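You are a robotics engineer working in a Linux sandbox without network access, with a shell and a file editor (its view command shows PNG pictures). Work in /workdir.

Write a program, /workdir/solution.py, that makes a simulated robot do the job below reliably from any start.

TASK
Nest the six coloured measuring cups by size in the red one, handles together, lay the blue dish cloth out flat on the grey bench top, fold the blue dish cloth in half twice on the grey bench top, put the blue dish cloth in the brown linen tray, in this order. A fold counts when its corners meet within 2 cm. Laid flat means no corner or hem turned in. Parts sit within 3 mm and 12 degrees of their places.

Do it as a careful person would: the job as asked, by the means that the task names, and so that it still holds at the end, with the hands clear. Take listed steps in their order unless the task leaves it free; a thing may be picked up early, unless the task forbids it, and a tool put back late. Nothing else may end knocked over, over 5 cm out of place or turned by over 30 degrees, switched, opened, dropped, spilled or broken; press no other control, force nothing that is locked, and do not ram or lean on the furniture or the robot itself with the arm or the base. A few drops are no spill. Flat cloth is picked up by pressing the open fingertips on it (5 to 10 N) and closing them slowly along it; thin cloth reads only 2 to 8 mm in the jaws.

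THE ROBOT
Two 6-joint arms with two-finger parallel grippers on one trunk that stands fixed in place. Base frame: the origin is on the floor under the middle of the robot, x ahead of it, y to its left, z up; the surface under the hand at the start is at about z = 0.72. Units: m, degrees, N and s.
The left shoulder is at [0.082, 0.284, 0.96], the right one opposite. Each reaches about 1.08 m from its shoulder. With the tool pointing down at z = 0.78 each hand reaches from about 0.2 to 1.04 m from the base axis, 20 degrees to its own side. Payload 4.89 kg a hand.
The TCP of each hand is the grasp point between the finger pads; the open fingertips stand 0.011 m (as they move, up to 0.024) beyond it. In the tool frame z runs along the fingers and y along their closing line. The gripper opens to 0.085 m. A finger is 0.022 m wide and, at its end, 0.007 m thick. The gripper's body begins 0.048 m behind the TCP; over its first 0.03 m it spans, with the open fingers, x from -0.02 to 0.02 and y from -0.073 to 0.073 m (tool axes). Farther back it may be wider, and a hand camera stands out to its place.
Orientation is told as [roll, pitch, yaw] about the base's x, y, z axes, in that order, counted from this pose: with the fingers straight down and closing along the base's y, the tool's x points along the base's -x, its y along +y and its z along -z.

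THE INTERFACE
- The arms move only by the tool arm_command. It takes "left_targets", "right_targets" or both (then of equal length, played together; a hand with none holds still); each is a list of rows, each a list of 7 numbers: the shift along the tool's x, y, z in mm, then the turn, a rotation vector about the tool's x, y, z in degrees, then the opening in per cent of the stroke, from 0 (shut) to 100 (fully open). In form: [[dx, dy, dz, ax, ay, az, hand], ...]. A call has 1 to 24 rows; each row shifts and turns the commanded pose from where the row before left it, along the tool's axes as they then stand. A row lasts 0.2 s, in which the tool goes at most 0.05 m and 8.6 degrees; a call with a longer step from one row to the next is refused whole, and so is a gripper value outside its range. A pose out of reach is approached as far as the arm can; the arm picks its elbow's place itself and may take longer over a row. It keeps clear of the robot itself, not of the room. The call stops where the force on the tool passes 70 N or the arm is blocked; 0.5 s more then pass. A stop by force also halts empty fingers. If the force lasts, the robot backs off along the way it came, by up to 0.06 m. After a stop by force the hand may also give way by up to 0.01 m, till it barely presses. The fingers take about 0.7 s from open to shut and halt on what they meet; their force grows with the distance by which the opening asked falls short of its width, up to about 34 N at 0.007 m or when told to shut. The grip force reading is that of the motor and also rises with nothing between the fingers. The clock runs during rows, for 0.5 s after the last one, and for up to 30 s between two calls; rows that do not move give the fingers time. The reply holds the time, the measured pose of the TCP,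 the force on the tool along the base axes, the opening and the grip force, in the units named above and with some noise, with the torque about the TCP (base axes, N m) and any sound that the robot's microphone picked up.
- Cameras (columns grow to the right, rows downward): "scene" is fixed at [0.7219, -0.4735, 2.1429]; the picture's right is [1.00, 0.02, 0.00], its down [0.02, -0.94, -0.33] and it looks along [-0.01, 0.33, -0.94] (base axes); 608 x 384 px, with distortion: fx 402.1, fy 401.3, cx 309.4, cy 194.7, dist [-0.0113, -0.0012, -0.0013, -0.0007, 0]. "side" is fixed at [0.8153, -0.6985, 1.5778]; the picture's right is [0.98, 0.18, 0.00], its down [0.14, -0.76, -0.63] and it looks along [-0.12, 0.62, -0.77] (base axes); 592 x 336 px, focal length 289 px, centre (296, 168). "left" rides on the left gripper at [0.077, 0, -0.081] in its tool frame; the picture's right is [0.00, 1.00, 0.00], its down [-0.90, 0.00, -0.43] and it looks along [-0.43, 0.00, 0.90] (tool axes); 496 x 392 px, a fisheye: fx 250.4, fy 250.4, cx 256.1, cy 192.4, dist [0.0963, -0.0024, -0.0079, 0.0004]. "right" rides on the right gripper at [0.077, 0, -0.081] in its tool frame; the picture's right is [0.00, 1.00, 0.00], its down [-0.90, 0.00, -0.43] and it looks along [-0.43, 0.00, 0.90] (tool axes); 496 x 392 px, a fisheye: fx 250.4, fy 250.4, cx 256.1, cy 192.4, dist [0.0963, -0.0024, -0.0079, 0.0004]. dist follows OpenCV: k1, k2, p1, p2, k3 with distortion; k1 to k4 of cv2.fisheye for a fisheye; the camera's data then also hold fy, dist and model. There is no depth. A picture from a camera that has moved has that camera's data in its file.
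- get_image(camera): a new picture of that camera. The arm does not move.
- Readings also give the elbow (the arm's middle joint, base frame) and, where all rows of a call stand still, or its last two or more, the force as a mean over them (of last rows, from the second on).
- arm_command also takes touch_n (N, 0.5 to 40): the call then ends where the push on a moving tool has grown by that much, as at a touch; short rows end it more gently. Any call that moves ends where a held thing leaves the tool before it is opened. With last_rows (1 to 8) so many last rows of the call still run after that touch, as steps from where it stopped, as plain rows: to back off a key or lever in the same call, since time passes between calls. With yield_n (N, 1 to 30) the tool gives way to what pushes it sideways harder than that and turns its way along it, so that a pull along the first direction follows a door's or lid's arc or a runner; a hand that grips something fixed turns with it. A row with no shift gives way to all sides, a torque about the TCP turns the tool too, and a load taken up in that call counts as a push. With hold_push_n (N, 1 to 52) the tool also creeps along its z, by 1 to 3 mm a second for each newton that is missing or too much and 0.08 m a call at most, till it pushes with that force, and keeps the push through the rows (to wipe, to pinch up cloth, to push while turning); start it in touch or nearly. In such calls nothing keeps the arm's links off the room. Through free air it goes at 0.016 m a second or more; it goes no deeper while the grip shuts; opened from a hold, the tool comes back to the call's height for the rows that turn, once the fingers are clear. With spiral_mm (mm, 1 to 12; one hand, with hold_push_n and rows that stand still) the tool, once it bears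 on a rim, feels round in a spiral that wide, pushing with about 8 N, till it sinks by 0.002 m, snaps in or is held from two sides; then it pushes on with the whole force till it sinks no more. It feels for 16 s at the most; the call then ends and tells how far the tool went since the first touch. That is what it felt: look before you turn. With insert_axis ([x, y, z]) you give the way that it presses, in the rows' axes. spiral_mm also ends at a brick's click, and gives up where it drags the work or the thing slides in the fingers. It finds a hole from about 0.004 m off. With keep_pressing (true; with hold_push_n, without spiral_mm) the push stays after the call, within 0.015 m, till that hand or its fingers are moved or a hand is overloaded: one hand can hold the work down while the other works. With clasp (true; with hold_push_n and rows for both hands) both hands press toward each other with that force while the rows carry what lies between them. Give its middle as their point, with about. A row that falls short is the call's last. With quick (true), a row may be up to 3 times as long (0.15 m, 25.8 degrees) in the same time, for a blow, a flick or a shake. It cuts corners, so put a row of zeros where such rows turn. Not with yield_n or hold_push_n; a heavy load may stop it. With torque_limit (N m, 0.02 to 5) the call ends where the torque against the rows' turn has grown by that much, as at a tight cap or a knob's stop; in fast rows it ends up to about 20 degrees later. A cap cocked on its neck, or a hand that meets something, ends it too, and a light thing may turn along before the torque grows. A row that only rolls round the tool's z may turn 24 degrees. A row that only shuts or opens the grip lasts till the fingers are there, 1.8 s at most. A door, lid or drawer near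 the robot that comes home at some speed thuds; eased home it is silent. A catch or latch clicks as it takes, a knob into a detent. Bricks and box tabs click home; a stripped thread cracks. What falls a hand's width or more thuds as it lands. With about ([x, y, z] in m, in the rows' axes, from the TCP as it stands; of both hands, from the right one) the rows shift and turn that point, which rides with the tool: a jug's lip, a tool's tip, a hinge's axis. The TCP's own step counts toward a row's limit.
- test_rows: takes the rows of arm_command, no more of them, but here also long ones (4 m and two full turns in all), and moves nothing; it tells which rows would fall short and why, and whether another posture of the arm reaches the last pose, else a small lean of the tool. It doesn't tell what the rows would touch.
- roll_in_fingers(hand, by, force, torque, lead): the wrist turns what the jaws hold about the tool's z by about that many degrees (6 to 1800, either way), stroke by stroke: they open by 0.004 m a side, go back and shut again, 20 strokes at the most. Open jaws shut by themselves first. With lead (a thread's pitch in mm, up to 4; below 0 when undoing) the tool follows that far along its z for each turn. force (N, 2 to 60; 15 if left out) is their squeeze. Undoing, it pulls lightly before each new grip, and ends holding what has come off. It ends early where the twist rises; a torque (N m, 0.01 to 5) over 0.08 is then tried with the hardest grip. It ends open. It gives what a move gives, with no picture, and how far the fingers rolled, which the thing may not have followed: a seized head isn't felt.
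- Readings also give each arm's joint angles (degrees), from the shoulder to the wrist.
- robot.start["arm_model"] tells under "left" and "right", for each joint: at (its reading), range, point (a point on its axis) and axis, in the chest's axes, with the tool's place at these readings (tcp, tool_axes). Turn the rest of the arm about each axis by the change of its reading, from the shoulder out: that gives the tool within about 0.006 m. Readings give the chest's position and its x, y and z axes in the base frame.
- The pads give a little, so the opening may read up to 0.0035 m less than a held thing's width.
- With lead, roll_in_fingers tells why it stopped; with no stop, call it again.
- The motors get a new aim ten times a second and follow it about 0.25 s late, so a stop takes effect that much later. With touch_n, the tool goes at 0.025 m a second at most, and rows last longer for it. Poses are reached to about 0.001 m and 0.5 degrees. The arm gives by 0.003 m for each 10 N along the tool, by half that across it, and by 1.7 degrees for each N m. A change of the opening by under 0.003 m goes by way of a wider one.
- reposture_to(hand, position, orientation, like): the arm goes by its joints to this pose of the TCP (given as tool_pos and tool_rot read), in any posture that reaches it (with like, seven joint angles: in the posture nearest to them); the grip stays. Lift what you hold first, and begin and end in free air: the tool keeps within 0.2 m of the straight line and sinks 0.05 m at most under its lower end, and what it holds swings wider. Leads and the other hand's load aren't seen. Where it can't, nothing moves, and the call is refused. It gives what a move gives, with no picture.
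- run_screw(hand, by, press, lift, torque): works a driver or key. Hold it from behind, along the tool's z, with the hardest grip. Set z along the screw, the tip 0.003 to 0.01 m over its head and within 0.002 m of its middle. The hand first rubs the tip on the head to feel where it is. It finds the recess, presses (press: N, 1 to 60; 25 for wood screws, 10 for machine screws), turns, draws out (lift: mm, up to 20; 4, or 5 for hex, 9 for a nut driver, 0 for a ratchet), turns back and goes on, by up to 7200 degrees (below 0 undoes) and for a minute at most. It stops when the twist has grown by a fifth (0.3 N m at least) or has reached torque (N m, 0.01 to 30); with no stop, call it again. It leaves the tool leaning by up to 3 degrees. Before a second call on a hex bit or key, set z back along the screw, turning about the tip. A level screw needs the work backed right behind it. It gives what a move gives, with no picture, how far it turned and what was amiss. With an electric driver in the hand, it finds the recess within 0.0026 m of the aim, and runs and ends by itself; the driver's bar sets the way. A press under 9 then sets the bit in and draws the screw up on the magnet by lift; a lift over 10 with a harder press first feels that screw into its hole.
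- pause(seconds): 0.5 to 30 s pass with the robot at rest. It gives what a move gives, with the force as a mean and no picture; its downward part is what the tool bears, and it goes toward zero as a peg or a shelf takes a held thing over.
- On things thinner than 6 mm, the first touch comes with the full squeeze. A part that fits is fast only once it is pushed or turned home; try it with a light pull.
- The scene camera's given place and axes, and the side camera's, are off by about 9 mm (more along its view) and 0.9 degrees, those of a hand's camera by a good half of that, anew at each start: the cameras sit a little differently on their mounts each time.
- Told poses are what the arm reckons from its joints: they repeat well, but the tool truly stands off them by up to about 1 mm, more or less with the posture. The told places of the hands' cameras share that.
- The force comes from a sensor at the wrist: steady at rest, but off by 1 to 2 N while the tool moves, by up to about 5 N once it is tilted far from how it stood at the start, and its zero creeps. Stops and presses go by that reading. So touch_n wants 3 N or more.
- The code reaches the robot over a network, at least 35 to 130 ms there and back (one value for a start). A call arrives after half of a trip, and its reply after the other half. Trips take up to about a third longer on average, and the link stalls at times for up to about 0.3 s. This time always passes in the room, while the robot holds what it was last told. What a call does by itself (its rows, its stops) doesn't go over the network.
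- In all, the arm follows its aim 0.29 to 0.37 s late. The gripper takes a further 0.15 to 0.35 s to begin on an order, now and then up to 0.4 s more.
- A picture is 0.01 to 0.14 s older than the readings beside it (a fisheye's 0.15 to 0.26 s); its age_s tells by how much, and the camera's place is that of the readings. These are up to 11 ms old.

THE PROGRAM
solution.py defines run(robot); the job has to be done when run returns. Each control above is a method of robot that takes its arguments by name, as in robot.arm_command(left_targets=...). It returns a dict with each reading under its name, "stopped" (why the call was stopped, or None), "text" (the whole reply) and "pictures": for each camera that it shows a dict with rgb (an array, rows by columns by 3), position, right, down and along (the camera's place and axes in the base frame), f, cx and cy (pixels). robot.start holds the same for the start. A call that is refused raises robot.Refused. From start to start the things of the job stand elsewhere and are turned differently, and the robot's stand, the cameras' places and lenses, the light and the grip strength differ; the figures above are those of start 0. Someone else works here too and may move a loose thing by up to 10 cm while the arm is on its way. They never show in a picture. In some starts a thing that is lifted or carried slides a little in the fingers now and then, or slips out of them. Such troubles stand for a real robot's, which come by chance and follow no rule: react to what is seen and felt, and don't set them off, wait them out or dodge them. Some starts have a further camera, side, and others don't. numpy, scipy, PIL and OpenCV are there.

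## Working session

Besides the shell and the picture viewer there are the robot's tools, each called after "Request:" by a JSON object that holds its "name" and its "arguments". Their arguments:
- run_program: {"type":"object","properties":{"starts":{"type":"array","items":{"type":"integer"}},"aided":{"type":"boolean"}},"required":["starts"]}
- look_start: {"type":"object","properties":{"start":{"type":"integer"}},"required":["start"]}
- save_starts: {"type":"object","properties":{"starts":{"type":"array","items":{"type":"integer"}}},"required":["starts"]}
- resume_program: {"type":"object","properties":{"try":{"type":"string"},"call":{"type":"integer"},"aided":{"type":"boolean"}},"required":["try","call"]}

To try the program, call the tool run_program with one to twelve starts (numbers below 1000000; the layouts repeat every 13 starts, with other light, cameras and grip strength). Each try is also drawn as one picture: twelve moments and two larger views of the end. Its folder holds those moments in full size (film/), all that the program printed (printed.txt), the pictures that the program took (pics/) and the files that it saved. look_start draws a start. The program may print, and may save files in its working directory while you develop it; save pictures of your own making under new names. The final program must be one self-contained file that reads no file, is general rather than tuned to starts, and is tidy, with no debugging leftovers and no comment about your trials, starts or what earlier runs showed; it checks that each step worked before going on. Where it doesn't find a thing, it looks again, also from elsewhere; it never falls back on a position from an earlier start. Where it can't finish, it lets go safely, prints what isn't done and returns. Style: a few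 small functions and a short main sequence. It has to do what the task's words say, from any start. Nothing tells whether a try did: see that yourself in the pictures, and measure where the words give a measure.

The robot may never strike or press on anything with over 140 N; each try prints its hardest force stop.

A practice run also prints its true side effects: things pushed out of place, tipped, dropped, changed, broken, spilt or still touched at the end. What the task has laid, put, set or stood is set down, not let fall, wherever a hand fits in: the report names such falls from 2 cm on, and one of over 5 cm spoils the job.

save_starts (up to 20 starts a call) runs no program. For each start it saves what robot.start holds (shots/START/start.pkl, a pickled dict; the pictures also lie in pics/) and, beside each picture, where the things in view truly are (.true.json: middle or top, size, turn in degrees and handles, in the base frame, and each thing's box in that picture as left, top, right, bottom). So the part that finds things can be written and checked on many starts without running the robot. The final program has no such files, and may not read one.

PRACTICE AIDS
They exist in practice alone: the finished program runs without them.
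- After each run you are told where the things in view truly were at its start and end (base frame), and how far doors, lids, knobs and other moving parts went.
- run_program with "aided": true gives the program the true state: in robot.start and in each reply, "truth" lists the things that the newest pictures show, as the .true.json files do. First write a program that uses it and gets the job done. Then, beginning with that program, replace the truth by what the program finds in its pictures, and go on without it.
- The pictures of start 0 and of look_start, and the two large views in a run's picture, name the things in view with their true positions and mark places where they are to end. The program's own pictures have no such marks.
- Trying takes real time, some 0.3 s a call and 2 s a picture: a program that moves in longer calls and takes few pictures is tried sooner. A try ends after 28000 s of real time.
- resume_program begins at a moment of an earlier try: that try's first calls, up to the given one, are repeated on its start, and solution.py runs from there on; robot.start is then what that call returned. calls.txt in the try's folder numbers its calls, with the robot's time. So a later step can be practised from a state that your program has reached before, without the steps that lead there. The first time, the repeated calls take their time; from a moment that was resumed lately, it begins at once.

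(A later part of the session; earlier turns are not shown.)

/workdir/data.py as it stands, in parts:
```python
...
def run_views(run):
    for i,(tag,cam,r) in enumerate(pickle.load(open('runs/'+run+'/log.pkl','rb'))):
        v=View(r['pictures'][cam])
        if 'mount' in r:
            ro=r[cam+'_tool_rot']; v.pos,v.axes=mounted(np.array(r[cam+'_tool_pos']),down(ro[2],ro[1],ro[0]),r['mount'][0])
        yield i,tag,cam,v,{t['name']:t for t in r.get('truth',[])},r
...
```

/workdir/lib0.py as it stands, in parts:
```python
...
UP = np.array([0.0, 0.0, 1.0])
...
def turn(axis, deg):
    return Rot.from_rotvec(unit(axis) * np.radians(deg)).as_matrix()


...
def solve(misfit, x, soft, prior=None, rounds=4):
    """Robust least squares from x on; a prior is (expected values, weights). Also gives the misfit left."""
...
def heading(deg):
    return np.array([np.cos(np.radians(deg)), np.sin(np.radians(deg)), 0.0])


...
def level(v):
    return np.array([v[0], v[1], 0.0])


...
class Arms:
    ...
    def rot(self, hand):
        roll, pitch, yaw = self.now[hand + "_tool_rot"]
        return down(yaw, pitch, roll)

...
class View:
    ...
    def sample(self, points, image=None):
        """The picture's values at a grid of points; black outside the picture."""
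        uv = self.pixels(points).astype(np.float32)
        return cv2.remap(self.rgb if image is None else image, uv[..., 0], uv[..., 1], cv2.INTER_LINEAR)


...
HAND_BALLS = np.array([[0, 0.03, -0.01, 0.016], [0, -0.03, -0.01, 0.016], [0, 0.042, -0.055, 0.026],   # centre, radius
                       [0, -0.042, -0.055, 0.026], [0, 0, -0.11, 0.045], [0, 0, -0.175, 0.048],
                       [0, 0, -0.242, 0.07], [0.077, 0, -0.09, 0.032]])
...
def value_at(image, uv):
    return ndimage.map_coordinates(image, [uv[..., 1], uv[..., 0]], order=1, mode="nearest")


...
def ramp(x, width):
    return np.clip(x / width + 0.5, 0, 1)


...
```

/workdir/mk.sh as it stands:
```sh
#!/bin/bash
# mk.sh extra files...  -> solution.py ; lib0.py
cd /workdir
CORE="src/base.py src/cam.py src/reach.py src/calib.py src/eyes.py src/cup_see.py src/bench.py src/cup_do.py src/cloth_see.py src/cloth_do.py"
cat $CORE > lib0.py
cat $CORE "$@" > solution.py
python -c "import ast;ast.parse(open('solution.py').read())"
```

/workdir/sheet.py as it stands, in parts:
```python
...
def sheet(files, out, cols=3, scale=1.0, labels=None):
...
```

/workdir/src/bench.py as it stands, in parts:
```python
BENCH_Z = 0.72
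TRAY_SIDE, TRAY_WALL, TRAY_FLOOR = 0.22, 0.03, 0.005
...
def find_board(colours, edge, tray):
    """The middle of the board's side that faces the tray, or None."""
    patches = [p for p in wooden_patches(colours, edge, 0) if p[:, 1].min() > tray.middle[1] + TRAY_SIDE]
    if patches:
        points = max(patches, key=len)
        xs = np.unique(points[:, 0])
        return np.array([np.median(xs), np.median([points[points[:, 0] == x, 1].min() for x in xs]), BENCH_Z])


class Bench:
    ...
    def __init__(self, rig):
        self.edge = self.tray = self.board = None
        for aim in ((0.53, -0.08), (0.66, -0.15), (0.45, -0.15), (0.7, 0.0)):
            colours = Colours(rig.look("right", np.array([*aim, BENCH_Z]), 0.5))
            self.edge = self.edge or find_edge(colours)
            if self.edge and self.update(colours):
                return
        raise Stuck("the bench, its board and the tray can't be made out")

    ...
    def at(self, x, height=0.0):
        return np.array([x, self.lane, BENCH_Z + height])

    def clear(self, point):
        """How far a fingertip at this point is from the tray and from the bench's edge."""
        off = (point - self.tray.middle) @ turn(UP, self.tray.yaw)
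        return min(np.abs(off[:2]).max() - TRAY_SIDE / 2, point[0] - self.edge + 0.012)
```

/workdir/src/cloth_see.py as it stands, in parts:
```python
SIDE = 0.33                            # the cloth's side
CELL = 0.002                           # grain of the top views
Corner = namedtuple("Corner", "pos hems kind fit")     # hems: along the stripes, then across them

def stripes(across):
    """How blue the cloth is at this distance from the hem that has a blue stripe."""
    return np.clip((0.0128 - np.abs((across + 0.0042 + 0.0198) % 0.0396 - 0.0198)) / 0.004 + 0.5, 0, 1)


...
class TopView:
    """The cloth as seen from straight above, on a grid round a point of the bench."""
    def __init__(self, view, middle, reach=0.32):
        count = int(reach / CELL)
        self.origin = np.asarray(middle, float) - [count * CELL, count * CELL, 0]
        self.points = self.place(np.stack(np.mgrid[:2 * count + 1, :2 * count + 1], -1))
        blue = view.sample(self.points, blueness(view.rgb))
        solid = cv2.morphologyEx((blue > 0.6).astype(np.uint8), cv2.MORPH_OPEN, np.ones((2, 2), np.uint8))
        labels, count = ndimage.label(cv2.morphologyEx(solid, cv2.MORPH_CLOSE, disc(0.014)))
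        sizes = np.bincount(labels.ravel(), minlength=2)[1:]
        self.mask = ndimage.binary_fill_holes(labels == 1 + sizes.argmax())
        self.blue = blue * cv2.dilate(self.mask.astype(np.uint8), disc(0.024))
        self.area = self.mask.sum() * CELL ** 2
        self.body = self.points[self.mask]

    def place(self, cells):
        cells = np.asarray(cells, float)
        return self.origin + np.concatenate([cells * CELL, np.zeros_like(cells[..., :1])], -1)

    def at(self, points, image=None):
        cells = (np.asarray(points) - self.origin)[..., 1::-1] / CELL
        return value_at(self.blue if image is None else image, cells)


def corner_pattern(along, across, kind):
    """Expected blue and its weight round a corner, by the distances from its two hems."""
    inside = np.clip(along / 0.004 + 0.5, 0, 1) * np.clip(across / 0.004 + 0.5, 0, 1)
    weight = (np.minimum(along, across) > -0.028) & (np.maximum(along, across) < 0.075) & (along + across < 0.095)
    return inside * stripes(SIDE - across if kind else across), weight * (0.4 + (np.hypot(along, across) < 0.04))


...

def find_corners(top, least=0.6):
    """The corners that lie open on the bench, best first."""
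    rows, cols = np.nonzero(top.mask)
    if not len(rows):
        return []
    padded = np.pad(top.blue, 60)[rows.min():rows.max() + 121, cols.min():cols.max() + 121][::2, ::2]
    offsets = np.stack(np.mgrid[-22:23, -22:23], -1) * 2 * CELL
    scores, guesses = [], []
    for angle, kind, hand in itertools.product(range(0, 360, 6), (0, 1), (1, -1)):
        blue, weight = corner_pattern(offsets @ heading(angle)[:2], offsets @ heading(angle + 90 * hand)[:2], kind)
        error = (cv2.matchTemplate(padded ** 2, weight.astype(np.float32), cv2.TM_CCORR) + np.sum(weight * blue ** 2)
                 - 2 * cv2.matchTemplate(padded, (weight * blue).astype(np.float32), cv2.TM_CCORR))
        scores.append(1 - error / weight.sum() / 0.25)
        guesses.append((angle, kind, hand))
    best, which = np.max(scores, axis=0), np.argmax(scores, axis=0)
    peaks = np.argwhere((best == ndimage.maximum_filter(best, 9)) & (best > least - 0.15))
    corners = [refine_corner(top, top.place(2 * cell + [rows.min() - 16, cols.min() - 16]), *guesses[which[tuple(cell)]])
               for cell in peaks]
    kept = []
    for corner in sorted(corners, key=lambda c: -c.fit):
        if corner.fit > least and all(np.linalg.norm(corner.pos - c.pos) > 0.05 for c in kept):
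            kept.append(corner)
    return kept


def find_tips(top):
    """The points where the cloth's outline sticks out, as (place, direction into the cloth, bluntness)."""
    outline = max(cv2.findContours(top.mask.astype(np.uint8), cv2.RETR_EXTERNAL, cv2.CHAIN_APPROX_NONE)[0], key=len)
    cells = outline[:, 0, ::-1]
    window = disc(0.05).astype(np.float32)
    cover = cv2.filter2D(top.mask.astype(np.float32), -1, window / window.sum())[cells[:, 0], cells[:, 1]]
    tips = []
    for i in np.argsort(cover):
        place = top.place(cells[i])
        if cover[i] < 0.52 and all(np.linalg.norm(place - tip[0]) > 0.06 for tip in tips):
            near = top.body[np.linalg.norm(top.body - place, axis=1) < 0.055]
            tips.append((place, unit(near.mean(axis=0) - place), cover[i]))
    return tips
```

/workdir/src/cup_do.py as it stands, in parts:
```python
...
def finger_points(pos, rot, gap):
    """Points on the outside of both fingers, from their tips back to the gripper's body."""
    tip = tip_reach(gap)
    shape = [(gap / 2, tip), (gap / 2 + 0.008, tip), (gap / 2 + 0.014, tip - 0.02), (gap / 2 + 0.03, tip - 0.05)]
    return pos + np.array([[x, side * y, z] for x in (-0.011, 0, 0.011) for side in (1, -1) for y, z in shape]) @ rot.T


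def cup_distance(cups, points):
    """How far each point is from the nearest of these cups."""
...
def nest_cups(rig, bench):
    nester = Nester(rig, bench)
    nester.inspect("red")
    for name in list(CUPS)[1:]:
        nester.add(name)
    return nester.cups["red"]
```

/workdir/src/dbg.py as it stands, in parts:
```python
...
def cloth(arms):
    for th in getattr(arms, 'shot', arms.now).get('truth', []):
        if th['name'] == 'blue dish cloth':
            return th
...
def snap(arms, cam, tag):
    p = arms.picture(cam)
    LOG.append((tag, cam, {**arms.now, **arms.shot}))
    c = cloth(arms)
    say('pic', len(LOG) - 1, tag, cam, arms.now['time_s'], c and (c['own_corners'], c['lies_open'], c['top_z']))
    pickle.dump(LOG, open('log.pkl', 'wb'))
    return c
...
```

View /workdir/view/a.png

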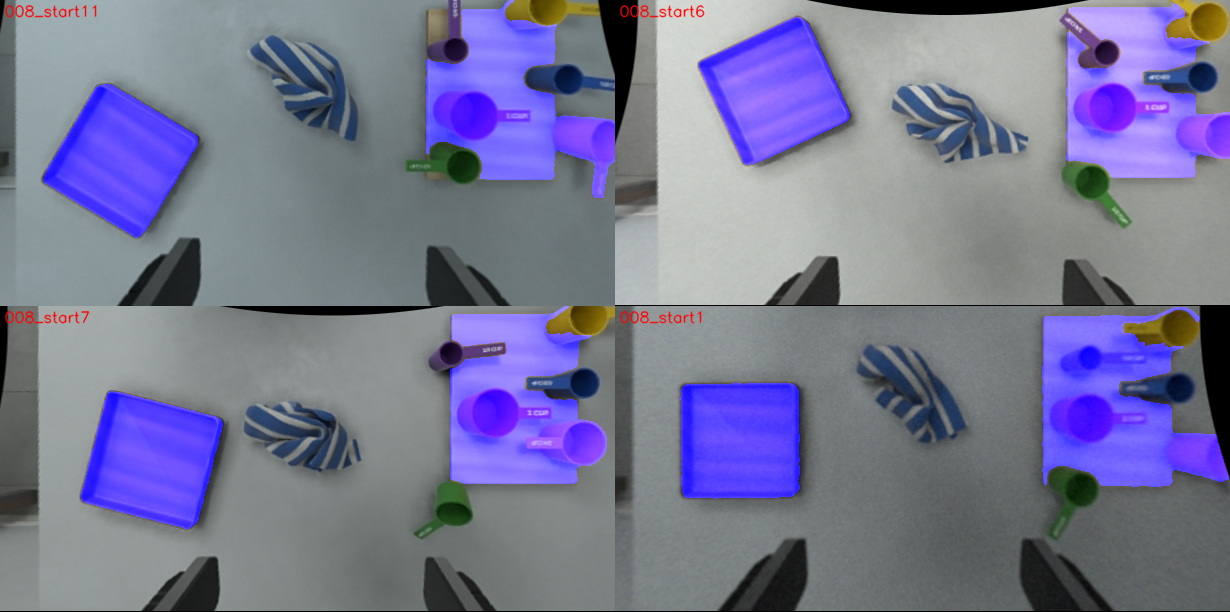

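```bash
cd /workdir; mkdir -p old; cp src/cloth_see.py src/cloth_do.py src/bench.py old/; mv src/exp[0-9]*.py old/
python - <<'E'
import re
s=open('src/bench.py').read()
s=s.replace("np.median([points[points[:, 0] == x, 1].min() for x in xs])","np.percentile([points[points[:, 0] == x, 1].min() for x in xs], 25)")
s=s.replace("for aim in ((0.53, -0.08), (0.66, -0.15), (0.45, -0.15), (0.7, 0.0)):","for aim in ((0.53, -0.08), (0.45, -0.15), (0.66, -0.15), (0.7, 0.0)):")
s=s.replace("self.edge = self.tray = self.board = None","self.edge = self.tray = self.board = self.nest = None")
s=s[:s.index("    def clear(self, point):")]+'''    def room(self, pos, rot, gap):
        """How clear a hand at this pose is of the tray's wall and the nested cups, and its fingers of the near edge."""
        fingers = finger_points(pos, rot, gap)
        balls = np.r_[np.c_[fingers, np.zeros(len(fingers))], np.c_[pos + HAND_BALLS[2:, :3] @ rot.T, HAND_BALLS[2:, 3]]]
        off = np.abs((balls[:, :3] - self.tray.middle) @ turn(UP, self.tray.yaw))[:, :2].max(axis=1)
        tray = np.maximum(np.abs(off - TRAY_SIDE / 2 + 0.004) - 0.004, balls[:, 2] - BENCH_Z - TRAY_WALL)
        cups = cup_distance(self.nest, balls[:, :3]) - 0.005
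        return min((np.minimum(tray, cups) - balls[:, 3]).min(), fingers[::4, 0].min() - self.edge + 0.006)
'''
open('src/bench.py','w').write(s)
s=open('src/cup_do.py').read()
s=s.replace('''    return nester.cups["red"]''','''    bench.nest = list(nester.cups.values())''')
open('src/cup_do.py','w').write(s)

s=open('src/cloth_see.py').read()
a=s.index("def corner_pattern"); b=s.index("def find_corners")
s=s[:a]+'''def weave(along, across, kind):
    """How blue the flat cloth is at these distances from the two hems of a corner."""
    inside = ramp(np.minimum(along, SIDE - along), 0.004) * ramp(np.minimum(across, SIDE - across), 0.004)
    return inside * stripes(SIDE - across if kind else across)


def corner_window(along, across):
    near = (np.minimum(along, across) > -0.028) & (np.maximum(along, across) < 0.075) & (along + across < 0.095)
    return near * (0.4 + (np.hypot(along, across) < 0.04))


def fit_patch(top, spot, run, window):
    """Fits a spot that lies this far along and across the stripes from its corner; a fit of 1 is perfect."""
    along, across = np.meshgrid(*[np.arange(-0.027, 0.075, CELL)] * 2)
    weight = window(along, across)
    along, across, weight = (v[weight > 0] for v in (along, across, weight))
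    blue = weave(along + run[0], across + run[1], spot.kind)

    def misfit(x):
        first, second = spot.hems @ turn(UP, -np.degrees(x[2]))
        return top.at(spot.pos + level(x) + along[:, None] * first + across[:, None] * second, top.soft) - blue

    x, left = solve(misfit, np.zeros(3), 0.5, (np.zeros(3), np.array([150.0, 150.0, 1.0])), rounds=6)
    return Spot(spot.pos + level(x), spot.hems @ turn(UP, -np.degrees(x[2])), spot.kind,
                1 - np.average(left ** 2, weights=weight) / 0.25)


def trace_hem(top, corner, hem):
    """Follows one hem from a corner for as long as it lies open on the bench; gives (length, spot) pairs."""
    def window(*offsets):
        return (np.abs(offsets[hem]) < 0.02) * (np.abs(offsets[1 - hem] - 0.014) < 0.03)

    spot, trace, misses = corner, [], 0
    for length in np.arange(HEM_STEP, SIDE - 0.01, HEM_STEP):
        ahead = spot._replace(pos=spot.pos + HEM_STEP * spot.hems[hem])
        spot = fit_patch(top, ahead, np.eye(2)[hem] * length, window)
        if spot.fit > 0.78 and spot.hems[hem] @ ahead.hems[hem] > 0.96:
            trace.append((length, spot))
            misses = 0
        elif (misses := misses + 1) > 2:
            break
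        else:
            spot = ahead
    return trace


'''+s[b:]
s=s.replace('''Corner = namedtuple("Corner", "pos hems kind fit")     # hems: along the stripes, then across them''','''HEM_STEP = 0.015
Spot = namedtuple("Spot", "pos hems kind fit")         # on the cloth's outline; hems: along the stripes, then across them''')
s=s.replace('''        self.area = self''','''        self.soft = cv2.GaussianBlur(self.blue, (0, 0), 0.6)
        self.area = self''')
s=s.replace('''    def at(self, points, image=None):
        cells = (np.asarray(points) - self.origin)[..., 1::-1] / CELL
        return value_at(self.blue if image is None else image, cells)''','''    def at(self, points, image):
        return value_at(image, (np.asarray(points) - self.origin)[..., 1::-1] / CELL)''')
a=s.index("def find_corners"); b=s.index("def find_tips")
s=s[:a]+'''def find_corners(top, least=0.8):
    """The corners that lie open on the bench, best first."""
    rows, cols = np.nonzero(top.mask)
    padded = np.pad(top.blue, 60)[rows.min():rows.max() + 121, cols.min():cols.max() + 121][::2, ::2]
    offsets = np.stack(np.mgrid[-22:23, -22:23], -1) * 2 * CELL
    scores, guesses = [], []
    for angle, kind, side in itertools.product(range(0, 360, 6), (0, 1), (90, -90)):
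        hems = np.array([heading(angle), heading(angle + side)])
        along, across = np.moveaxis(offsets @ hems[:, :2].T, 2, 0)
        blue, weight = weave(along, across, kind).astype(np.float32), corner_window(along, across).astype(np.float32)
        error = (cv2.matchTemplate(padded ** 2, weight, cv2.TM_CCORR) + np.sum(weight * blue ** 2)
                 - 2 * cv2.matchTemplate(padded, weight * blue, cv2.TM_CCORR))
        scores.append(1 - error / weight.sum() / 0.25)
        guesses.append((hems, kind, 0))
    best, which = np.max(scores, axis=0), np.argmax(scores, axis=0)
    peaks = np.argwhere((best == ndimage.maximum_filter(best, 9)) & (best > least - 0.15))
    rough = [Spot(top.place(2 * cell + [rows.min() - 16, cols.min() - 16]), *guesses[which[tuple(cell)]]) for cell in peaks]
    corners = []
    for corner in sorted((fit_patch(top, spot, (0, 0), corner_window) for spot in rough), key=lambda c: -c.fit):
        if corner.fit > least and all(np.linalg.norm(corner.pos - c.pos) > 0.05 for c in corners):
            corners.append(corner)
    return corners


'''+s[b:]
open('src/cloth_see.py','w').write(s)
E
echo "" > src/cloth_do.py; ./mk.sh
cat > t9.py <<'E'
from data import *
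import sys,os,time
from sheet import sheet
ims=[];labs=[]
for run in sys.argv[1:]:
    for i,tag,cam,v,T,r in run_views(run):
        if cam!='right' or tag!='view' or i==0: continue
        c=np.array(T['blue dish cloth']['centre']); c[2]=0.721
        t0=time.time(); top=TopView(v,c); cs=find_corners(top); t1=time.time()
        im=v.sample(top.points)[:,:,::-1].copy()
        px=lambda q: tuple(int(round(a)) for a in ((q-top.origin)[1::-1]/CELL))
        for k in cs:
            cv2.putText(im,'%d'%(k.fit*100),px(k.pos),0,0.35,(0,0,0),1)
            for hem in (0,1):
                for l,s in trace_hem(top,k,hem): cv2.circle(im,px(s.pos),2,(0,255,0) if s.fit>0.88 else (0,200,255),-1)
        for k in T['blue dish cloth']['own_corners']: cv2.circle(im,px(np.array(k)),2,(0,0,255),-1)
        ims.append(im[45:-45,45:-45]);labs.append('%s #%d'%(run[4:],i))
print(t1-t0,time.time()-t1)
sheet(ims,'view/a.png',8,1,labs)
E
python t9.py 008_start{1,5,6,7,8,10,11,12}
```

```text
0.16452240943908691 0.3054933547973633
```

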